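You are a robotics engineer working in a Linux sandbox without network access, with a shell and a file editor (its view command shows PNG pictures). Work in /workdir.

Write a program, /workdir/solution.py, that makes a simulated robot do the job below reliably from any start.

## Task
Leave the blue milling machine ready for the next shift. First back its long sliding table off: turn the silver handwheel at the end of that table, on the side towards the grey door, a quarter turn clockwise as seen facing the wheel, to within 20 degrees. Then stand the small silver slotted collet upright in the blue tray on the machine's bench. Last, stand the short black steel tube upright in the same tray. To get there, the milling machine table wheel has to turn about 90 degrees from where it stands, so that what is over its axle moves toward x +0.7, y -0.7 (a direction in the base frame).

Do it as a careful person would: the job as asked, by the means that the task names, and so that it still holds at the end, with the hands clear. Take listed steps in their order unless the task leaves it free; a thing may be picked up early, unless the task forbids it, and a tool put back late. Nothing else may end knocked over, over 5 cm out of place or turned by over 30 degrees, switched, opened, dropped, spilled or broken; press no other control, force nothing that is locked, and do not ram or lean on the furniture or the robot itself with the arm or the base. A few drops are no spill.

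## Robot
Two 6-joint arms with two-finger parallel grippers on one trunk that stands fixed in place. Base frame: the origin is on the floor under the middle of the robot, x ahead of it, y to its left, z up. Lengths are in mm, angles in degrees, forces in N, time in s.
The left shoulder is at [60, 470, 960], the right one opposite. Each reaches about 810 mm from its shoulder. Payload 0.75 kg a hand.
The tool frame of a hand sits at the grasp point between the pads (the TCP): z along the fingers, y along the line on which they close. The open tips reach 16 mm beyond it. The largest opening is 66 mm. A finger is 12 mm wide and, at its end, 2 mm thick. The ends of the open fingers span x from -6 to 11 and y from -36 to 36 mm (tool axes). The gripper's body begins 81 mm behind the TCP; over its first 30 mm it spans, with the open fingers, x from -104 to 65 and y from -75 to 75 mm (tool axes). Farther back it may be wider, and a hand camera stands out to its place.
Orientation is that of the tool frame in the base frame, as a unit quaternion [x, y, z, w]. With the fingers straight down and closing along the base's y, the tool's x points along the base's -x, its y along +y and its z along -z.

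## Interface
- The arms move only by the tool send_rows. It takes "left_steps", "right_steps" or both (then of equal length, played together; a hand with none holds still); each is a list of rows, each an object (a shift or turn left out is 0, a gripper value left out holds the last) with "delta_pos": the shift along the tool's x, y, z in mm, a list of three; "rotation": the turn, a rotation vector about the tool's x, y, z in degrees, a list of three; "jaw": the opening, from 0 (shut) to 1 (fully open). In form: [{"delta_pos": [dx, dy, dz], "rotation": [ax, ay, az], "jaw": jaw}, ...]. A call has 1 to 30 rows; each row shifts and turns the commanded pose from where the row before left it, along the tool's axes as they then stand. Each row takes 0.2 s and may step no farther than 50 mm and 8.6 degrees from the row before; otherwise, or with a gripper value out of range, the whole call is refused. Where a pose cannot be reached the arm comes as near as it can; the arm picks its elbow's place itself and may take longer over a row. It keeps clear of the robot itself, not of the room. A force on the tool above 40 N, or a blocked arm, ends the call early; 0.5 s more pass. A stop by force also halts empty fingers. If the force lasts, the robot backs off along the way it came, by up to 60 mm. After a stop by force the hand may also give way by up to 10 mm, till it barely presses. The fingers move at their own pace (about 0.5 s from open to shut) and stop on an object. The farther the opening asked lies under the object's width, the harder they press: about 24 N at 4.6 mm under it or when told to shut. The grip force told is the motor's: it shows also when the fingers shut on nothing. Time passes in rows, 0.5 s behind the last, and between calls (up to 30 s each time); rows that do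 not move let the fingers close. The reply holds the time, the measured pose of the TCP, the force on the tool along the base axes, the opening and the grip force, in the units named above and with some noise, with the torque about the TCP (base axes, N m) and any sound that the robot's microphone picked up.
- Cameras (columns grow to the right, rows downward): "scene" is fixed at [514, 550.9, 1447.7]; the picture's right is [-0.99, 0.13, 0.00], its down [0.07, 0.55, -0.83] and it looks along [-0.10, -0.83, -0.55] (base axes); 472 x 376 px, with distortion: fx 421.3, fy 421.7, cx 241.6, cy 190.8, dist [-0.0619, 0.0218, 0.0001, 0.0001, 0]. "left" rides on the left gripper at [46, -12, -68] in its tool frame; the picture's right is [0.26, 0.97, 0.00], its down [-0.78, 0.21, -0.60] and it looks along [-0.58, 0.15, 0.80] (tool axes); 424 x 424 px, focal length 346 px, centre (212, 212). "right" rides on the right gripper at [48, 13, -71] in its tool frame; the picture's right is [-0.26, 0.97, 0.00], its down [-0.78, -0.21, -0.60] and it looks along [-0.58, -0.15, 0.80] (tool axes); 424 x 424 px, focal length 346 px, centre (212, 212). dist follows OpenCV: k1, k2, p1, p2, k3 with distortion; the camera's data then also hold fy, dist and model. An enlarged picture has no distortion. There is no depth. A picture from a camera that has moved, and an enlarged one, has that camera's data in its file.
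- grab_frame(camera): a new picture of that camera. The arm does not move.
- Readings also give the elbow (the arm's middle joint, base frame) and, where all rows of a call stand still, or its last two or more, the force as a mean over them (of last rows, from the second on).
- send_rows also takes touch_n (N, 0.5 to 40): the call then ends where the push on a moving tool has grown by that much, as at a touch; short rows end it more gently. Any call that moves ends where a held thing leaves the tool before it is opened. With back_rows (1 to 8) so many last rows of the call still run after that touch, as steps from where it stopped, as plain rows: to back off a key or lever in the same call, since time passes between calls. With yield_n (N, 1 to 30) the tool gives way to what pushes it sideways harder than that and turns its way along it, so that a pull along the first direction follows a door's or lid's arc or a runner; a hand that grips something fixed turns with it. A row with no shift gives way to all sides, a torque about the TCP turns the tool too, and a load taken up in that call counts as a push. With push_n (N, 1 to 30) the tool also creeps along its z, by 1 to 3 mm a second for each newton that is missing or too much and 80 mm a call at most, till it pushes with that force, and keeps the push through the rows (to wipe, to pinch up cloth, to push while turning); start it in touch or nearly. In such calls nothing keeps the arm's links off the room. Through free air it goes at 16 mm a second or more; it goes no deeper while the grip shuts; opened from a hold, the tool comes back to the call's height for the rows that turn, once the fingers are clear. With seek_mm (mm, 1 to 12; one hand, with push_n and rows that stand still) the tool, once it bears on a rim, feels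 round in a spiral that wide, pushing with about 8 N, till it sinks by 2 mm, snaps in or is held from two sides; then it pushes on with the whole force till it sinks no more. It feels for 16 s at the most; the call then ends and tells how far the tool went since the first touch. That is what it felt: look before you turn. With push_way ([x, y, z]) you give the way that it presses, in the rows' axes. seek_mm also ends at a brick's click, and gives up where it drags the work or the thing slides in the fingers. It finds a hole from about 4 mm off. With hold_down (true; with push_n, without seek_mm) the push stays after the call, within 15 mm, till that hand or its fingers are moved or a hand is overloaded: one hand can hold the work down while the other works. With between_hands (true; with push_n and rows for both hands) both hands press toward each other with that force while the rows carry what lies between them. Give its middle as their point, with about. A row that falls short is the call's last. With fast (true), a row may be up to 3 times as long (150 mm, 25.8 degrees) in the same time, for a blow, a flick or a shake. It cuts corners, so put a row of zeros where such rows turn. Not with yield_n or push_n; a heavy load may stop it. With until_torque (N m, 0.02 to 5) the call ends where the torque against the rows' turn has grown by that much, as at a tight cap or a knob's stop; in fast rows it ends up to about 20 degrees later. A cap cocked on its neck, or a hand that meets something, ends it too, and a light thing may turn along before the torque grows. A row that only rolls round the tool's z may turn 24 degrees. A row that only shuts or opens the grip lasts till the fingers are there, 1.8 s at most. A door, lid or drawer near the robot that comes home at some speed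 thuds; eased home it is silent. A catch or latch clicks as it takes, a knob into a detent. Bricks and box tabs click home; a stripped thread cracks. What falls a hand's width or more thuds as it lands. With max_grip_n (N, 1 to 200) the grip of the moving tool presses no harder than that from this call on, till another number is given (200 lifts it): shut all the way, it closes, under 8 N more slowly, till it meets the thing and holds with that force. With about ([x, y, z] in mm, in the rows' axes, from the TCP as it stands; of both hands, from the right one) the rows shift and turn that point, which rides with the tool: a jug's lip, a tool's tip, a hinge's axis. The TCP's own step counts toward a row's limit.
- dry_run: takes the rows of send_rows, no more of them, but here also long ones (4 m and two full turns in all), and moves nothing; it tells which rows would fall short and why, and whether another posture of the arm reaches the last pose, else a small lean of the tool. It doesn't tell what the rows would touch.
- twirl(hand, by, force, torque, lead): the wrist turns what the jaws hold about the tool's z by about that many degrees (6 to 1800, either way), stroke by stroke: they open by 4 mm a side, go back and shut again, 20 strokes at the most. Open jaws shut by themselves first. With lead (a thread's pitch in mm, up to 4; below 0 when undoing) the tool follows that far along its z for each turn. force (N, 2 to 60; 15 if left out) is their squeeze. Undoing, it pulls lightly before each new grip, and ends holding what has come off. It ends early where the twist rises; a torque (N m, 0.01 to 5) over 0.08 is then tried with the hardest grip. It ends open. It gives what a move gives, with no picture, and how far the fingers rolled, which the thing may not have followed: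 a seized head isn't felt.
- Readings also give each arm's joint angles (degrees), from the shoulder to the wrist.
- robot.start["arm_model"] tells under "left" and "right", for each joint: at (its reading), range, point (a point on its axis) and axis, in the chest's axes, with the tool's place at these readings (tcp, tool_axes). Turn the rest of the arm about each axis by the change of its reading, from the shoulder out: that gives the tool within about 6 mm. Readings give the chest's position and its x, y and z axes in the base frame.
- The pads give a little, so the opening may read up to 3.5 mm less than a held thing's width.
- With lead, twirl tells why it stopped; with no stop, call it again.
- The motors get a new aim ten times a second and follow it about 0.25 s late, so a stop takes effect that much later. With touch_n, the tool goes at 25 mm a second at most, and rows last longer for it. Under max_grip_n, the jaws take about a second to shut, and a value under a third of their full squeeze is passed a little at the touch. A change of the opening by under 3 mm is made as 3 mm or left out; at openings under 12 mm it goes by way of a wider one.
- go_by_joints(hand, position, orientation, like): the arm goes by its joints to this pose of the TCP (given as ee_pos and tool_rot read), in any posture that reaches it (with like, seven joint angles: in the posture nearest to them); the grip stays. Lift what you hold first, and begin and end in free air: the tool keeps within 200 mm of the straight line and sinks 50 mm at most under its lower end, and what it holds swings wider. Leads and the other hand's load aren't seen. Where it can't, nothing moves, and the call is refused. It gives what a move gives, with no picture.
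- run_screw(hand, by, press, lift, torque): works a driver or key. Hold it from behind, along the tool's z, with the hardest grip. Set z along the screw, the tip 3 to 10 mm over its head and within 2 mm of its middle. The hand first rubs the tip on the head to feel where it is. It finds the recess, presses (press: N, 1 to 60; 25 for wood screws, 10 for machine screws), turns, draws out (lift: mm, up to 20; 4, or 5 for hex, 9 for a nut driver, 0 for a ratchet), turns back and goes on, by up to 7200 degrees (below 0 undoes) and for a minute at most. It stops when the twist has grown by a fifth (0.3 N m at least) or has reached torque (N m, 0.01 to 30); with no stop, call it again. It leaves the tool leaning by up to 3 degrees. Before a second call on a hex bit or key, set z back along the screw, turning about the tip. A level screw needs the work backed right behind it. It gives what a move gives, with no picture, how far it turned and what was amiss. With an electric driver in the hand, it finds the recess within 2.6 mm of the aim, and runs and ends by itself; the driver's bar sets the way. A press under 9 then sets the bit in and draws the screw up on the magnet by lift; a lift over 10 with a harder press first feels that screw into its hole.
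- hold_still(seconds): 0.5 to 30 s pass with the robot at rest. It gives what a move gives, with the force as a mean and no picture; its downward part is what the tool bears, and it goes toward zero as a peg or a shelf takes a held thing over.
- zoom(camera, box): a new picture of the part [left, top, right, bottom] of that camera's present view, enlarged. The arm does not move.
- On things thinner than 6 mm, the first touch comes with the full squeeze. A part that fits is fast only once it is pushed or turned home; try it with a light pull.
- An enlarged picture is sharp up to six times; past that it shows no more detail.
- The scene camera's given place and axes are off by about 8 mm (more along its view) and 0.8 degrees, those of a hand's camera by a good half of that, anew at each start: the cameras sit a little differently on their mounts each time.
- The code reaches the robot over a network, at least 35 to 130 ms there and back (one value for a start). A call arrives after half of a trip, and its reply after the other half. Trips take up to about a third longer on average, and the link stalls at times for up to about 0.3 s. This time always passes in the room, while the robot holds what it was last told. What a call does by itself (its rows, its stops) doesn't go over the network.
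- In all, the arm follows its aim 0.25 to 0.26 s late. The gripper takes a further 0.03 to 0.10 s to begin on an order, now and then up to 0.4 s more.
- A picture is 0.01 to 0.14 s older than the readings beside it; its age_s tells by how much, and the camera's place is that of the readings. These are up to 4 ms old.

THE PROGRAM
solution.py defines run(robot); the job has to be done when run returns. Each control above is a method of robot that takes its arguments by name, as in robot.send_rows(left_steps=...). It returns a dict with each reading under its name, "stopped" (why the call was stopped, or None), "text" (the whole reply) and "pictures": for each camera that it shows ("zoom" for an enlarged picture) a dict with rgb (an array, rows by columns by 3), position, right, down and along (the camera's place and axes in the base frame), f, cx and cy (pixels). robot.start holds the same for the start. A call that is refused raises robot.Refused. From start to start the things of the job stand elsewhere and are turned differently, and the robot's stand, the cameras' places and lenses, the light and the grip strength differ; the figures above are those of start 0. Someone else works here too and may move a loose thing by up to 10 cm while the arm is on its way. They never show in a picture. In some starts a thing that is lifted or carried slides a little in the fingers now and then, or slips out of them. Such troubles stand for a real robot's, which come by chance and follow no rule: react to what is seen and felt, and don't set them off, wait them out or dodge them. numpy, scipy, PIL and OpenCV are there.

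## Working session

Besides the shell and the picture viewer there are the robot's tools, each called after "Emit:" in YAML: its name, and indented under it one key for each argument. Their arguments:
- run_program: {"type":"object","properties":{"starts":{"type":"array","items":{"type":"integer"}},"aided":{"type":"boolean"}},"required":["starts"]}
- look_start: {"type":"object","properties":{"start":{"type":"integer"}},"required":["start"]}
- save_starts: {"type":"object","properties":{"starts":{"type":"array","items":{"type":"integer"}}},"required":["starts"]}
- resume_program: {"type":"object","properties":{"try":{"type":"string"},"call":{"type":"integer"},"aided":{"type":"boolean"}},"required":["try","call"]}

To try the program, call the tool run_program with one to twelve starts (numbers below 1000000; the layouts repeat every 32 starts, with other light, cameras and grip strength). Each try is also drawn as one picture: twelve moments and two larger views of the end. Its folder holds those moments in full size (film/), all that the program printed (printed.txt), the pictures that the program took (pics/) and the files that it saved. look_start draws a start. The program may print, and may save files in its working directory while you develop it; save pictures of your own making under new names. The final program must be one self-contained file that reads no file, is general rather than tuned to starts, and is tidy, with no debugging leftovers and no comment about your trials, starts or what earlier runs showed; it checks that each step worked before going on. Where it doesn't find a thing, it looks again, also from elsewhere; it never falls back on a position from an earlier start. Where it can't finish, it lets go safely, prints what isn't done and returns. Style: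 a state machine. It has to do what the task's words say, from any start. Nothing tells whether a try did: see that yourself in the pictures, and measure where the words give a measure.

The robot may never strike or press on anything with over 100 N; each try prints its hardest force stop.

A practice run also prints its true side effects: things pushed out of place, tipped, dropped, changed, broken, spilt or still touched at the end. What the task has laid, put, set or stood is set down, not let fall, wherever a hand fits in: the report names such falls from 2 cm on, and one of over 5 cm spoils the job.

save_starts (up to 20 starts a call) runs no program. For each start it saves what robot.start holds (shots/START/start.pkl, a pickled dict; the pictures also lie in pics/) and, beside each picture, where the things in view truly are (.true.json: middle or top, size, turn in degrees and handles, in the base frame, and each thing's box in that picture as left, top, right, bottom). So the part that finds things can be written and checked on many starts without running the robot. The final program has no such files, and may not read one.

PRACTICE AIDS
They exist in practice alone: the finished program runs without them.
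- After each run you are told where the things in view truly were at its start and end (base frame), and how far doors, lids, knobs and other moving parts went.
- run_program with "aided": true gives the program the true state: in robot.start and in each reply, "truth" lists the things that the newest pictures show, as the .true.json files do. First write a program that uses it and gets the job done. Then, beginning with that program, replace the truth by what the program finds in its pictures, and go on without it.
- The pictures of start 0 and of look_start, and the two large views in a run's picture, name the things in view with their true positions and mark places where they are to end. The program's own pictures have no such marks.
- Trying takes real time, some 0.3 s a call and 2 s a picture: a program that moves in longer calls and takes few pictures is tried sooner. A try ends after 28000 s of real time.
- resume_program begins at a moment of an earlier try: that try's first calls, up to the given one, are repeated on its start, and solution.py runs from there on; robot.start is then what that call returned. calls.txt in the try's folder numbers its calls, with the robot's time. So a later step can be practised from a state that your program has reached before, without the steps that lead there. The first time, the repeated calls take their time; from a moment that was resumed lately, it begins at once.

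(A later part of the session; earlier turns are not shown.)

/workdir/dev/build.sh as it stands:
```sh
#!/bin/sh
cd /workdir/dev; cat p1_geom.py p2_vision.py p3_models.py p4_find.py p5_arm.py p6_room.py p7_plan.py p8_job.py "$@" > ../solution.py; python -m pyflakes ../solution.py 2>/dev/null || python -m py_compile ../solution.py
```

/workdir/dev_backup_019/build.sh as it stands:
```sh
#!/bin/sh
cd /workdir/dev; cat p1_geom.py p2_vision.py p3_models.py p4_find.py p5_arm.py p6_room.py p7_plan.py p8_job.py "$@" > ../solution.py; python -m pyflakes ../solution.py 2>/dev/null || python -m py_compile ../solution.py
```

```bash
cd /workdir/dev; ./build.sh log.py; grep -c _topple ../solution.py
```

```text
0
```

Emit:
run_program:
  starts: [96,97,98,99,100,101,102,103,104,105,106,107]

```text
start 96: the program ran to its end; ended at 223 s after 128 calls; force stops 5, the hardest at 40 N; side effects: none; picture: runs/022_start96/film.png
truly, at the start (base frame, mm): milling machine table wheel middle [747.0, -325.0, 1046.0], turned to -0.0 degrees (shut -7200.0, open 7200.0); collet middle [502.0, 85.0, 867.0], turned 105.0 degrees; out tray top [573.0, -155.0, 855.0], turned 132.0 degrees; steel spacer middle [468.0, -37.0, 880.0], turned 111.0 degrees; dispatch tray middle [573.0, -155.0, 871.0], turned 132.0 degrees
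truly, at the end (base frame, mm): milling machine table wheel middle [745.0, -324.0, 1053.0], turned to 91.7 degrees (shut -7200.0, open 7200.0); collet middle [567.0, -124.0, 872.0], turned 98.0 degrees; out tray top [573.0, -155.0, 855.0], turned 132.0 degrees; steel spacer middle [585.0, -177.0, 886.0], turned 102.0 degrees
truly, parts that move: milling machine table wheel turns from -7200 (shut) to 7200 (open) degrees: -0 at the start, -0 to 91.7 on the way, 91.7 at the end; milling machine table slides from -60 (shut) to 60 (open) mm: -0 at the start, -0 to 0.8 on the way, 0.8 at the end; milling machine vice jaw slides from -1 (shut) to 46 (open) mm: -0 at the start, -0 to -0 on the way, -0 at the end; mill drawer unit chucks drawer slides from 0 (shut) to 257 (open) mm: 0 at the start, 0 to 0 on the way, 0 at the end; mill drawer unit parallels drawer slides from 0 (shut) to 257 (open) mm: 0 at the start, 0 to 0 on the way, 0 at the end
  stop: 124.2 stopped in row 2 (right hand): the force on the tool passed its limit  [50. 27. 22.  5. 51.  3.]
  stop: 125.4 stopped in row 3 (right hand): the force on the tool passed its limit  [50. 27. 23.  6. 51.  2.]
  stop: 126.5 stopped in row 3 (right hand): the force on the tool passed its limit  [49. 29. 25.  6. 51.  2.]
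  stop: 127.8 stopped in row 4 (right hand): the force on the tool passed its limit  [48. 30. 27.  7. 50.  0.]
CARRY: the right arm was stopped on its way
  stop: 132.3 stopped in row 3 (right hand): the force on the tool passed its limit  [46. 31. 29.  8. 51. -1.]
Done: the wheel is turned by 89 degrees, and the collet and the tube stand in the tray.
end: setbacks 1 cpu 40 {'tube': array([ 577., -186.,  884.]), 'collet': array([ 557., -130.,  872.])}

start 97: the program ran to its end; ended at 226 s after 120 calls; force stops 0; side effects: none; picture: runs/022_start97/film.png
truly, at the start (base frame, mm): milling machine table wheel middle [807.0, -152.0, 1046.0], turned to -0.0 degrees (shut -7200.0, open 7200.0); collet middle [348.0, -96.0, 867.0], turned 42.0 degrees; out tray top [470.0, -131.0, 855.0], turned 8.0 degrees; steel spacer middle [410.0, -36.0, 880.0], turned -40.0 degrees; dispatch tray middle [470.0, -131.0, 871.0], turned 8.0 degrees
truly, at the end (base frame, mm): milling machine table wheel middle [807.0, -153.0, 1053.0], turned to 94.8 degrees (shut -7200.0, open 7200.0); collet middle [441.0, -119.0, 872.0], turned 97.0 degrees; out tray top [471.0, -130.0, 855.0], turned 8.0 degrees; steel spacer middle [517.0, -118.0, 885.0], turned -68.0 degrees; dispatch tray middle [471.0, -130.0, 871.0], turned 8.0 degrees
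truly, parts that move: milling machine table wheel turns from -7200 (shut) to 7200 (open) degrees: -0 at the start, -0 to 94.8 on the way, 94.8 at the end; milling machine cross wheel turns from -2400 (shut) to 4800 (open) degrees: -0 at the start, -0 to -0 on the way, -0 at the end; milling machine table slides from -60 (shut) to 60 (open) mm: -0 at the start, -0 to 0.8 on the way, 0.8 at the end; milling machine vice jaw slides from -1 (shut) to 46 (open) mm: 0 at the start, 0 to 0 on the way, 0 at the end; mill drawer unit chucks drawer slides from 0 (shut) to 257 (open) mm: 0 at the start, 0 to 0 on the way, 0 at the end; mill drawer unit parallels drawer slides from 0 (shut) to 257 (open) mm: 0 at the start, 0 to 0 on the way, 0 at the end
GRASP: the collet is not where it was
Done: the wheel is turned by 93 degrees, and the collet and the tube stand in the tray.
end: setbacks 1 cpu 42 {'tube': array([ 500., -124.,  884.]), 'collet': array([ 439., -133.,  872.])}

start 98: the program ran to its end; ended at 254 s after 132 calls; force stops 0; side effects: bush tipped; picture: runs/022_start98/film.png
truly, at the start (base frame, mm): milling machine table wheel middle [807.0, -152.0, 1046.0], turned to -0.0 degrees (shut -7200.0, open 7200.0); collet middle [381.0, -126.0, 867.0], turned 51.0 degrees; out tray top [674.0, -76.0, 854.0], turned 32.0 degrees; steel spacer middle [447.0, -103.0, 880.0], turned -137.0 degrees
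truly, at the end (base frame, mm): milling machine table wheel middle [806.0, -152.0, 1052.0], turned to 89.3 degrees (shut -7200.0, open 7200.0); collet middle [658.0, -92.0, 871.0], turned 97.0 degrees; out tray top [674.0, -76.0, 854.0], turned 32.0 degrees; steel spacer middle [630.0, -93.0, 884.0], turned -120.0 degrees
truly, parts that move: milling machine table wheel turns from -7200 (shut) to 7200 (open) degrees: -0 at the start, -0.3 to 90.5 on the way, 89.3 at the end; milling machine cross wheel turns from -2400 (shut) to 4800 (open) degrees: -0 at the start, -0 to -0 on the way, -0 at the end; milling machine table slides from -60 (shut) to 60 (open) mm: -0 at the start, -0 to 0.8 on the way, 0.7 at the end; milling machine vice jaw slides from -1 (shut) to 46 (open) mm: 0 at the start, 0 to 0 on the way, 0 at the end; mill drawer unit chucks drawer slides from 0 (shut) to 257 (open) mm: 0 at the start, 0 to 0 on the way, 0 at the end; mill drawer unit parallels drawer slides from 0 (shut) to 257 (open) mm: 0 at the start, 0 to 0 on the way, 0 at the end; milling machine saddle slides from -20 (shut) to 40 (open) mm: -0 at the start, -0 to -0 on the way, -0 at the end
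  stop: 177.2 stopped in row 7 (right hand): the held thing left the tool; the comma [ 56.  56.  80. -48.  49.  79.]
GRASP: the tube has left the fingers
Done: the wheel is turned by 92 degrees, and the collet and the tube stand in the tray.
end: setbacks 1 cpu 46 {'tube': array([623., -91., 884.]), 'collet': array([654., -88., 872.])}

start 99: the program ran to its end; ended at 237 s after 125 calls; force stops 0; side effects: none; picture: runs/022_start99/film.png
truly, at the start (base frame, mm): milling machine table wheel middle [807.0, -152.0, 1046.0], turned to -0.0 degrees (shut -7200.0, open 7200.0); collet middle [345.0, -156.0, 867.0], turned 43.0 degrees; out tray top [607.0, -118.0, 854.0], turned -173.0 degrees; steel spacer middle [339.0, -12.0, 880.0], turned -82.0 degrees; dispatch tray middle [607.0, -118.0, 870.0], turned -173.0 degrees
truly, at the end (base frame, mm): milling machine table wheel middle [806.0, -153.0, 1053.0], turned to 90.3 degrees (shut -7200.0, open 7200.0); collet middle [579.0, -121.0, 871.0], turned -30.0 degrees; out tray top [607.0, -118.0, 854.0], turned -173.0 degrees; steel spacer middle [634.0, -113.0, 884.0], turned -81.0 degrees
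truly, parts that move: milling machine table wheel turns from -7200 (shut) to 7200 (open) degrees: -0 at the start, -0 to 90.5 on the way, 90.3 at the end; milling machine table slides from -60 (shut) to 60 (open) mm: -0 at the start, -0 to 0.8 on the way, 0.8 at the end; mill drawer unit chucks drawer slides from 0 (shut) to 257 (open) mm: 0 at the start, 0 to 0 on the way, 0 at the end; mill drawer unit parallels drawer slides from 0 (shut) to 257 (open) mm: 0 at the start, 0 to 0 on the way, 0 at the end; milling machine saddle slides from -20 (shut) to 40 (open) mm: -0 at the start, -0 to -0 on the way, -0 at the end
  stop: 119.1 stopped in row 6 (right hand): the held thing left the tool; the comma [ 41.  72. 101.  23.  44. -52.]
GRASP: the collet has left the fingers
Done: the wheel is turned by 90 degrees, and the collet and the tube stand in the tray.
end: setbacks 1 cpu 44 {'tube': array([ 638., -115.,  884.]), 'collet': array([ 573., -127.,  872.])}

start 100: the program ran to its end; ended at 196 s after 110 calls; force stops 0; side effects: none; picture: runs/022_start100/film.png
truly, at the start (base frame, mm): milling machine table wheel middle [757.0, -202.0, 1046.0], turned to -0.0 degrees (shut -7200.0, open 7200.0); collet middle [263.0, -216.0, 867.0], turned -167.0 degrees; out tray top [555.0, -130.0, 854.0], turned -144.0 degrees; steel spacer middle [325.0, -64.0, 880.0], turned -149.0 degrees; aluminium block middle [420.0, 530.0, 870.0], turned -80.0 degrees; aluminium block middle [480.0, 440.0, 870.0], turned -10.0 degrees; swarf curl middle [467.0, 521.0, 854.0], turned -7.0 degrees; steel block middle [530.0, 560.0, 870.0], turned -85.0 degrees; swarf curl middle [640.0, 440.0, 855.0], turned -15.0 degrees; dispatch tray middle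 [555.0, -130.0, 870.0], turned -144.0 degrees; swarf curl middle [736.0, 488.0, 855.0], turned -20.0 degrees; swarf curl middle [756.0, 370.0, 854.0], turned -60.0 degrees
truly, at the end (base frame, mm): milling machine table wheel middle [757.0, -202.0, 1053.0], turned to 92.1 degrees (shut -7200.0, open 7200.0); collet middle [529.0, -148.0, 871.0], turned 152.0 degrees; out tray top [555.0, -130.0, 854.0], turned -144.0 degrees; steel spacer middle [581.0, -121.0, 884.0], turned -144.0 degrees; chip brush middle [307.0, 500.0, 854.0], turned -86.0 degrees; aluminium block middle [420.0, 530.0, 870.0], turned -80.0 degrees; aluminium block middle [480.0, 440.0, 870.0], turned -10.0 degrees; steel block middle [530.0, 560.0, 870.0], turned -85.0 degrees; swarf curl middle [640.0, 440.0, 855.0], turned -15.0 degrees
truly, parts that move: milling machine table wheel turns from -7200 (shut) to 7200 (open) degrees: -0 at the start, -1.2 to 92.4 on the way, 92.1 at the end; milling machine table slides from -60 (shut) to 60 (open) mm: -0 at the start, -0 to 0.8 on the way, 0.8 at the end; milling machine vice jaw slides from -1 (shut) to 46 (open) mm: -0 at the start, -0 to -0 on the way, 0 at the end; mill drawer unit chucks drawer slides from 0 (shut) to 257 (open) mm: 0 at the start, 0 to 0 on the way, 0 at the end; mill drawer unit parallels drawer slides from 0 (shut) to 257 (open) mm: 0 at the start, 0 to 0 on the way, 0 at the end; milling machine saddle slides from -20 (shut) to 40 (open) mm: -0 at the start, -0 to -0 on the way, -0 at the end
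Done: the wheel is turned by 90 degrees, and the collet and the tube stand in the tray.
end: setbacks 0 cpu 39 {'tube': array([ 580., -121.,  884.]), 'collet': array([ 530., -149.,  872.])}

start 101: the program ran to its end; ended at 195 s after 112 calls; force stops 0; side effects: none; picture: runs/022_start101/film.png
truly, at the start (base frame, mm): milling machine table wheel middle [676.0, -466.0, 1046.0], turned to -0.0 degrees (shut -7200.0, open 7200.0); collet middle [398.0, -182.0, 867.0], turned -16.0 degrees; out tray top [576.0, -309.0, 855.0], turned 111.0 degrees; steel spacer middle [451.0, 10.0, 880.0], turned -38.0 degrees; dispatch tray middle [576.0, -309.0, 871.0], turned 111.0 degrees
truly, at the end (base frame, mm): milling machine table wheel middle [675.0, -466.0, 1053.0], turned to 98.0 degrees (shut -7200.0, open 7200.0); collet middle [600.0, -331.0, 872.0], turned -58.0 degrees; out tray top [577.0, -309.0, 855.0], turned 111.0 degrees; steel spacer middle [569.0, -281.0, 885.0], turned -76.0 degrees; dispatch tray middle [577.0, -309.0, 871.0], turned 111.0 degrees
truly, parts that move: milling machine table wheel turns from -7200 (shut) to 7200 (open) degrees: -0 at the start, -0.8 to 98 on the way, 98 at the end; milling machine cross wheel turns from -2400 (shut) to 4800 (open) degrees: -0 at the start, -0 to -0 on the way, -0 at the end; milling machine table slides from -60 (shut) to 60 (open) mm: -0 at the start, -0 to 0.8 on the way, 0.8 at the end; milling machine vice jaw slides from -1 (shut) to 46 (open) mm: -0 at the start, -0 to -0 on the way, -0 at the end; mill drawer unit parallels drawer slides from 0 (shut) to 257 (open) mm: 0 at the start, 0 to 0 on the way, 0 at the end; milling machine saddle slides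 from -20 (shut) to 40 (open) mm: -0 at the start, -0 to -0 on the way, -0 at the end; mill drawer unit chucks drawer slides from 0 (shut) to 257 (open) mm: 0 at the start, 0 to 0 on the way, 0 at the end
Done: the wheel is turned by 97 degrees, and the collet and the tube stand in the tray.
end: setbacks 0 cpu 40 {'tube': array([ 570., -286.,  884.]), 'collet': array([ 590., -336.,  871.])}

start 102: the program ran to its end; ended at 253 s after 142 calls; force stops 0; side effects: none; picture: runs/022_start102/film.png
truly, at the start (base frame, mm): milling machine table wheel middle [676.0, -395.0, 1046.0], turned to -0.0 degrees (shut -7200.0, open 7200.0); collet middle [443.0, 34.0, 867.0], turned 135.0 degrees; out tray top [513.0, -240.0, 855.0], turned 130.0 degrees; steel spacer middle [448.0, -21.0, 880.0], turned 140.0 degrees; dispatch tray middle [514.0, -240.0, 871.0], turned 130.0 degrees
truly, at the end (base frame, mm): milling machine table wheel middle [675.0, -395.0, 1053.0], turned to 90.9 degrees (shut -7200.0, open 7200.0); collet middle [539.0, -259.0, 872.0], turned 87.0 degrees; out tray top [515.0, -238.0, 855.0], turned 130.0 degrees; steel spacer middle [504.0, -220.0, 885.0], turned 74.0 degrees; dispatch tray middle [515.0, -238.0, 871.0], turned 130.0 degrees
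truly, parts that move: milling machine table wheel turns from -7200 (shut) to 7200 (open) degrees: -0 at the start, -0.2 to 97.7 on the way, 90.9 at the end; milling machine table slides from -60 (shut) to 60 (open) mm: -0 at the start, -0 to 0.8 on the way, 0.8 at the end; milling machine cross wheel turns from -2400 (shut) to 4800 (open) degrees: -0 at the start, -0 to -0 on the way, -0 at the end; milling machine vice jaw slides from -1 (shut) to 46 (open) mm: -0 at the start, -0 to -0 on the way, -0 at the end; mill drawer unit chucks drawer slides from 0 (shut) to 257 (open) mm: 0 at the start, 0 to 0 on the way, 0 at the end; mill drawer unit parallels drawer slides from 0 (shut) to 257 (open) mm: 0 at the start, 0 to 0 on the way, 0 at the end
  stop: 181.7 stopped in row 7 (right hand): the held thing left the tool; the comma [48. 46. 58.  2. 52. -3.]
GRASP: the tube has left the fingers
Done: the wheel is turned by 92 degrees, and the collet and the tube stand in the tray.
end: setbacks 1 cpu 46 {'tube': array([ 508., -218.,  884.]), 'collet': array([ 546., -256.,  872.])}

start 103: the program ran to its end; ended at 213 s after 120 calls; force stops 0; side effects: none; picture: runs/022_start103/film.png
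truly, at the start (base frame, mm): milling machine table wheel middle [676.0, -395.0, 1046.0], turned to -0.0 degrees (shut -7200.0, open 7200.0); collet middle [375.0, 9.0, 867.0], turned 32.0 degrees; out tray top [494.0, -180.0, 855.0], turned 143.0 degrees; steel spacer middle [434.0, -65.0, 880.0], turned 158.0 degrees; dispatch tray middle [494.0, -179.0, 871.0], turned 143.0 degrees
truly, at the end (base frame, mm): milling machine table wheel middle [675.0, -395.0, 1053.0], turned to 90.3 degrees (shut -7200.0, open 7200.0); collet middle [475.0, -157.0, 872.0], turned 29.0 degrees; out tray top [494.0, -179.0, 855.0], turned 144.0 degrees; steel spacer middle [521.0, -195.0, 885.0], turned 66.0 degrees; dispatch tray middle [494.0, -179.0, 871.0], turned 144.0 degrees
truly, parts that move: milling machine table wheel turns from -7200 (shut) to 7200 (open) degrees: -0 at the start, -0.4 to 98.3 on the way, 90.3 at the end; milling machine table slides from -60 (shut) to 60 (open) mm: -0 at the start, -0 to 0.8 on the way, 0.8 at the end; milling machine vice jaw slides from -1 (shut) to 46 (open) mm: -0 at the start, -0 to -0 on the way, -0 at the end; milling machine cross wheel turns from -2400 (shut) to 4800 (open) degrees: -0 at the start, -0 to -0 on the way, -0 at the end; mill drawer unit chucks drawer slides from 0 (shut) to 257 (open) mm: 0 at the start, 0 to 0 on the way, 0 at the end; mill drawer unit parallels drawer slides from 0 (shut) to 257 (open) mm: 0 at the start, 0 to 0 on the way, 0 at the end
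Done: the wheel is turned by 92 degrees, and the collet and the tube stand in the tray.
end: setbacks 0 cpu 40 {'tube': array([ 521., -196.,  884.]), 'collet': array([ 479., -161.,  871.])}

start 104: the program ran to its end; ended at 199 s after 111 calls; force stops 3, the hardest at 40 N; side effects: none; picture: runs/022_start104/film.png
truly, at the start (base frame, mm): milling machine table wheel middle [807.0, -152.0, 1046.0], turned to -0.0 degrees (shut -7200.0, open 7200.0); collet middle [321.0, 11.0, 867.0], turned 51.0 degrees; out tray top [614.0, -108.0, 855.0], turned -137.0 degrees; steel spacer middle [381.0, -103.0, 880.0], turned -3.0 degrees; dispatch tray middle [614.0, -108.0, 871.0], turned -137.0 degrees
truly, at the end (base frame, mm): milling machine table wheel middle [807.0, -153.0, 1053.0], turned to 93.2 degrees (shut -7200.0, open 7200.0); collet middle [593.0, -127.0, 872.0], turned 19.0 degrees; out tray top [614.0, -108.0, 855.0], turned -137.0 degrees; steel spacer middle [632.0, -93.0, 885.0], turned -79.0 degrees
truly, parts that move: milling machine table wheel turns from -7200 (shut) to 7200 (open) degrees: -0 at the start, -0 to 93.2 on the way, 93.2 at the end; milling machine cross wheel turns from -2400 (shut) to 4800 (open) degrees: -0 at the start, -0.1 to -0 on the way, -0.1 at the end; milling machine table slides from -60 (shut) to 60 (open) mm: -0 at the start, -0 to 0.8 on the way, 0.8 at the end; milling machine vice jaw slides from -1 (shut) to 46 (open) mm: 0 at the start, 0 to 0 on the way, 0 at the end; mill drawer unit chucks drawer slides from 0 (shut) to 257 (open) mm: 0 at the start, 0 to 0 on the way, 0 at the end; mill drawer unit parallels drawer slides from 0 (shut) to 257 (open) mm: 0 at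 the start, 0 to 0 on the way, 0 at the end; milling machine saddle slides from -20 (shut) to 40 (open) mm: -0 at the start, -0 to -0 on the way, -0 at the end
  stop: 45.4 stopped in row 4 (right hand): the force on the tool passed its limit  [ 27.  25.  25. -62.  34. -20.]
  stop: 47.2 stopped in row 5 (right hand): the force on the tool passed its limit  [ 28.  25.  24. -62.  35. -20.]
  stop: 51.9 stopped in row 4 (right hand): the force on the tool passed its limit  [ 28.  25.  23. -64.  36. -18.]
Done: the wheel is turned by 91 degrees, and the collet and the tube stand in the tray.
end: setbacks 0 cpu 38 {'tube': array([629., -94., 884.]), 'collet': array([ 592., -131.,  872.])}

start 105: the program ran to its end; ended at 228 s after 125 calls; force stops 0; side effects: none; picture: runs/022_start105/film.png
truly, at the start (base frame, mm): milling machine table wheel middle [807.0, -152.0, 1046.0], turned to -0.0 degrees (shut -7200.0, open 7200.0); collet middle [379.0, -128.0, 867.0], turned 77.0 degrees; out tray top [611.0, -129.0, 855.0], turned 18.0 degrees; steel spacer middle [373.0, -17.0, 880.0], turned 88.0 degrees; dispatch tray middle [611.0, -129.0, 871.0], turned 18.0 degrees
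truly, at the end (base frame, mm): milling machine table wheel middle [806.0, -152.0, 1052.0], turned to 89.5 degrees (shut -7200.0, open 7200.0); collet middle [588.0, -136.0, 872.0], turned 86.0 degrees; out tray top [612.0, -129.0, 855.0], turned 18.0 degrees; steel spacer middle [641.0, -119.0, 885.0], turned 23.0 degrees
truly, parts that move: milling machine table wheel turns from -7200 (shut) to 7200 (open) degrees: -0 at the start, -0 to 90 on the way, 89.5 at the end; milling machine cross wheel turns from -2400 (shut) to 4800 (open) degrees: -0 at the start, -0.1 to -0 on the way, -0.1 at the end; milling machine table slides from -60 (shut) to 60 (open) mm: -0 at the start, -0 to 0.7 on the way, 0.7 at the end; mill drawer unit chucks drawer slides from 0 (shut) to 257 (open) mm: 0 at the start, 0 to 0 on the way, 0 at the end; mill drawer unit parallels drawer slides from 0 (shut) to 257 (open) mm: 0 at the start, 0 to 0 on the way, 0 at the end; milling machine saddle slides from -20 (shut) to 40 (open) mm: -0 at the start, -0 to -0 on the way, -0 at the end
  stop: 164.2 stopped in row 7 (right hand): the held thing left the tool; the comma [ 53.  59.  82.  16.  32. -30.]
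GRASP: the tube has left the fingers
Done: the wheel is turned by 89 degrees, and the collet and the tube stand in the tray.
end: setbacks 1 cpu 45 {'tube': array([ 634., -111.,  884.]), 'collet': array([ 580., -128.,  872.])}

start 106: the program ran to its end; ended at 178 s after 107 calls; force stops 0; side effects: none; picture: runs/022_start106/film.png
truly, at the start (base frame, mm): milling machine table wheel middle [676.0, -395.0, 1046.0], turned to -0.0 degrees (shut -7200.0, open 7200.0); collet middle [435.0, -86.0, 867.0], turned 8.0 degrees; out tray top [584.0, -229.0, 855.0], turned 29.0 degrees; steel spacer middle [383.0, 20.0, 880.0], turned 53.0 degrees; dispatch tray middle [584.0, -229.0, 871.0], turned 29.0 degrees
truly, at the end (base frame, mm): milling machine table wheel middle [675.0, -395.0, 1053.0], turned to 95.7 degrees (shut -7200.0, open 7200.0); collet middle [564.0, -241.0, 872.0], turned -14.0 degrees; out tray top [585.0, -229.0, 855.0], turned 29.0 degrees; steel spacer middle [607.0, -213.0, 885.0], turned 44.0 degrees; dispatch tray middle [585.0, -229.0, 871.0], turned 29.0 degrees
truly, parts that move: milling machine table wheel turns from -7200 (shut) to 7200 (open) degrees: -0 at the start, -1.4 to 95.7 on the way, 95.7 at the end; milling machine table slides from -60 (shut) to 60 (open) mm: -0 at the start, -0 to 0.8 on the way, 0.8 at the end; milling machine vice jaw slides from -1 (shut) to 46 (open) mm: -0 at the start, -0 to -0 on the way, -0 at the end; mill drawer unit chucks drawer slides from 0 (shut) to 257 (open) mm: 0 at the start, 0 to 0 on the way, 0 at the end; mill drawer unit parallels drawer slides from 0 (shut) to 257 (open) mm: 0 at the start, 0 to 0 on the way, 0 at the end; milling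 machine saddle slides from -20 (shut) to 40 (open) mm: -0 at the start, -0 to -0 on the way, -0 at the end
Done: the wheel is turned by 96 degrees, and the collet and the tube stand in the tray.
end: setbacks 0 cpu 37 {'tube': array([ 603., -211.,  884.]), 'collet': array([ 555., -236.,  871.])}

start 107: the program ran to its end; ended at 187 s after 106 calls; force stops 0; side effects: none; picture: runs/022_start107/film.png
truly, at the start (base frame, mm): milling machine table wheel middle [757.0, -152.0, 1046.0], turned to -0.0 degrees (shut -7200.0, open 7200.0); collet middle [368.0, -156.0, 867.0], turned 33.0 degrees; out tray top [565.0, -102.0, 855.0], turned -47.0 degrees; steel spacer middle [318.0, -94.0, 880.0], turned -114.0 degrees; dispatch tray middle [565.0, -102.0, 871.0], turned -47.0 degrees; mill drawer unit chucks drawer middle [367.0, 90.0, 641.0], slid to 0.0 (shut 0.0, open 257.0)
truly, at the end (base frame, mm): milling machine table wheel middle [757.0, -153.0, 1053.0], turned to 92.9 degrees (shut -7200.0, open 7200.0); collet middle [585.0, -120.0, 872.0], turned -7.0 degrees; out tray top [565.0, -102.0, 855.0], turned -48.0 degrees; steel spacer middle [542.0, -84.0, 885.0], turned -148.0 degrees
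truly, parts that move: milling machine table wheel turns from -7200 (shut) to 7200 (open) degrees: -0 at the start, -0.3 to 93 on the way, 92.9 at the end; mill drawer unit chucks drawer slides from 0 (shut) to 257 (open) mm: 0 at the start, 0 to 0 on the way, 0 at the end; milling machine cross wheel turns from -2400 (shut) to 4800 (open) degrees: -0 at the start, -0 to -0 on the way, -0 at the end; milling machine table slides from -60 (shut) to 60 (open) mm: -0 at the start, -0 to 0.8 on the way, 0.8 at the end; milling machine vice jaw slides from -1 (shut) to 46 (open) mm: 0 at the start, 0 to 0 on the way, 0 at the end; mill drawer unit parallels drawer slides from 0 (shut) to 257 (open) mm: 0 at the start, 0 to 0 on the way, 0 at the end; milling machine saddle slides from -20 (shut) to 40 (open) mm: -0 at the start, -0 to -0 on the way, -0 at the end
Done: the wheel is turned by 92 degrees, and the collet and the tube stand in the tray.
end: setbacks 0 cpu 36 {'tube': array([540., -82., 884.]), 'collet': array([ 584., -116.,  871.])}
```

```bash
cd /workdir/runs; grep -v '^      t' 022_start98/log.txt | grep -n '' | sed -n '/plan .* lean/,$p' | tail -52 | cut -c1-150
```

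```text
56:SURVEY cpu 27 err [-7.6  4.5  3.2] [-1.9  1.   3.1]
57:    #29 search tray_edges 0.73/0.57 (array([676.9, -69.8, 849.8]), array([-0.,  0.,  1.]))
58:    #30 search tube_edges 0.75/1.00 (array([447.4, -98.1, 879.8]), array([ 0., -0.,  1.]))
59:PLAN cpu 30 err [-7.6  4.5  3.2] [-1.9  1.   3.1]
60:  plan 7.7 right lean 40 [[ 56.3  51.5  82.5 -50.   47.1  84.9]] [[33.1 34.  49.8 -7.1 33.5  5.1]]
61:APPROACH cpu 33 err [-7.6  4.5  3.2] [-1.9  1.   3.1]
62:    #31 track tube_edges 0.81/1.00 at [450.7 -97.6 880. ] moved [3.3 0.5 0. ] [0.  0.  1.2] hand [-0.6 -0.1 -0.5] [-0.3  2.3 -0.2]
63:GRASP cpu 33 err [-6.8  4.5  3.5] [-1.9  3.3  3.2]
64:    #32 track tube_edges 0.88/0.91 at [449.8 -94.  880. ] moved [-0.9  3.7  0. ] [0.  0.  1.1] hand [ 0.7 -2.9 -6.2] [-1.4  0.5 -0.7]
65:    #33 track tube_edges 0.84/0.91 at [449.9 -93.8 880. ] moved [0.1 0.1 0. ] [ 0.   0.  -0.5] hand [-0.4 -0.6 -0.3] [ 0.1 -0.6  0. ]
66:    #34 track tube_edges 0.71/0.94 at [450.  -93.8 880. ] moved [ 0.1 -0.   0. ] [0.  0.  1.9] hand [-0.2  0.1  0.2] [-0.  -0.7 -0.2]
67:  SETBACK the tube has left the fingers
68:RECOVER cpu 34 err [-2.3  1.6  8.3] [-0.3  2.6  3. ]
69:SURVEY cpu 34 err [-2.3  1.6  8.3] [-0.3  2.6  3. ]
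70:    #35 search tray_edges 0.74/0.57 (array([679.5, -65.6, 849.8]), array([-0.,  0.,  1.]))
71:    #36 search collet_edges 0.39/1.00 (array([660. , -81.2, 867.1]), array([ 0., -0.,  1.]))
72:    #37 search tube_edges 0.37/1.00 (array([278.6, -38.2, 880.1]), array([ 0., -0.,  1.]))
73:    #38 search collet_edges 0.75/1.00 (array([660.4, -81.1, 867.7]), array([-0., -0.,  1.]))
74:    #39 search tube_edges 0.25/1.00 (array([669.3, -92.1, 880.2]), array([-0.,  0.,  1.]))
75:    #40 search tube_edges 0.42/0.91 (array([ 604.1, -141.9,  865.1]), array([-0.,  1.,  0.]))
76:    #41 track tube_edges 0.43/0.88 at [ 604.  -142.5  865. ] moved [-0.1 -0.6 -0.2] [ 3.8  0.2 -1.5] hand [0. 0. 0.] [0. 0. 0.]
77:    #42 track tube_edges 0.46/0.88 at [ 604.  -142.6  865. ] moved [-0.  -0.7 -0.1] [ 3.7  0.1 -1.4] hand [0. 0. 0.] [0. 0. 0.]
78:    #43 search tube_edges 0.44/0.74 (array([423.5,  12.9, 880.3]), array([-0.,  0.,  1.]))
79:    #44 search tube_edges 0.75/1.00 (array([453.4, -62.5, 865.6]), array([0.4, 0.9, 0. ]))
80:    #45 track tube_edges 0.76/1.00 at [453.5 -62.7 865.9] moved [ 0.1 -0.2  0.3] [-0.5 -0.4  0.4] hand [0. 0. 0.] [0. 0. 0.]
81:    #46 track tube_edges 0.76/1.00 at [453.5 -62.7 865.9] moved [ 0.1 -0.2  0.3] [-0.5 -0.4  0.4] hand [0. 0. 0.] [0. 0. 0.]
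82:PLAN cpu 40 err [-2.3  1.6  8.3] [-0.3  2.6  3. ]
83:  plan 10.6 right lean 50 [[38.6 53.2 94.  75.7 19.7 84.5]] [[34.9 33.9 49.  -6.5 32.7  6.1]]
84:APPROACH cpu 42 err [-2.3  1.6  8.3] [-0.3  2.6  3. ]
85:    #47 track tube_edges 0.65/1.00 at [452.9 -70.7 865.2] moved [-0.2 -8.3  0. ] [-2.  -1.6 -1.3] hand [0.  1.  6.6] [ 0.9 -1.   0.5]
86:GRASP cpu 42 err [-3.1  2.3  1.7] [-0.6  1.3  2.6]
87:    #48 track tube_edges 0.69/0.92 at [446.8 -70.1 865.2] moved [-6.1  0.6  0. ] [ 1.2 -2.   1. ] hand [ 2.  -0.2  4.8] [ 0.8 -0.7 -0.8]
88:    #49 track tube_edges 0.69/0.92 at [446.6 -69.9 865.2] moved [-0.2  0.2  0. ] [ 0.6  0.7 -0.1] hand [ 0.8 -0.8  0.9] [-0.  -0.2 -0.2]
89:    #50 track tube_edges 0.62/0.97 at [446.5 -69.8 865.2] moved [-0.1  0.1  0. ] [ 0.3  0.4 -0.1] hand [ 0.6 -0.6  0.6] [-0.  -0.1 -0. ]
90:CARRY cpu 43 err [ 1.4  6.3 -2.5] [-1.7  2.3  2.8]
91:    #51 track tube_edges 0.70/0.89 at [443.9 -69.8 902.7] moved [ 0.3 -0.1 -0.2] [ 0.5 -0.6  0.1] hand [0. 0. 0.] [0. 0. 0.]
92:SET_DOWN cpu 44 err [ 1.4  6.3 -2.5] [-1.7  2.3  2.8]
93:    #52 track tray_edges 0.60/0.54 at [672.8 -72.4 849.9] moved [-0.   0.5 -0.1] [ 0.   0.  -0.8] hand [ 0. -0.  0.] [0. 0. 0.]
94:    #53 track tray_edges 0.64/0.29 at [670.  -68.4 850. ] moved [-2.8  4.5  0. ] [0. 0. 0.] hand [ 0.9 -1.5  1.1] [-0.7 -2.3 -1.1]
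95:    #54 track tube_edges 0.73/0.93 at [623.4 -91.8 938.3] moved [ 1.3  0.7 -0.1] [-0.3 -0.5  0.6] hand [-0. -0. -0.] [0. 0. 0.]
96:    #55 track tray_edges 0.76/0.21 at [669.6 -67.9 850. ] moved [-0.4  0.5  0. ] [0. 0. 0.] hand [ 1.2 -1.5  0.1] [ 1.3  0.5 -0.1]
97:    #56 track tube_edges 0.70/0.94 at [620.2 -90.3 910.2] moved [-0.   0.1 -0. ] [ 0.   0.2 -7.3] hand [-0. -0. -0.] [0. 0. 0.]
98:    #57 track tray_edges 0.70/0.18 at [669.6 -67.7 850. ] moved [0.  0.2 0. ] [0. 0. 0.] hand [-0.1 -1.3 -0.1] [1.  0.3 0.4]
99:RELEASE cpu 45 err [ 1.1  1.5 -3.5] [-1.7  0.1  3.8]
100:    #58 track tray_edges 0.62/0.14 at [669.6 -67.7 850. ] moved [0. 0. 0.] [0. 0. 0.] hand [-0.2 -0.2 -0.5] [0.1 0.4 0.2]
101:CHECK cpu 45 err [ 1.7  1.5 -3.3] [-2.1  0.4  3.8]
102:    #59 track tray_edges 0.69/0.96 at [670.5 -68.7 850. ] moved [ 0.8 -1.   0. ] [0. 0. 0.] hand [-0.4  0.5  1.8] [ 0.4 -1.4  0.3]
103:    #60 track collet_edges 0.68/0.51 at [650.  -88.6 871.5] moved [-2.6 -3.3  0. ] [ 0.   0.  -3.4] hand [ 2.   2.6 -2.5] [-1.5  0.5  0.8]
104:    #61 track tray_edges 0.73/1.00 at [673.  -71.2 850. ] moved [5.1 0.8 0. ] [0. 0. 0.] hand [-2.7 -0.4 -0.2] [ 0.9 -0.6 -0.5]
105:    #62 track tube_edges 0.83/0.78 at [623.3 -91.5 884.5] moved [-1.  0.  0.] [ 0.  -0.   1.5] hand [ 0.8 -0.  -0.6] [-0.2  1.5 -0.3]
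106:WITHDRAW cpu 46 err [ 1.   3.4 -1.1] [-2.1  0.9  3.3]
107:REPORT cpu 46 err [ 1.   3.4 -1.1] [-2.1  0.9  3.3]
```

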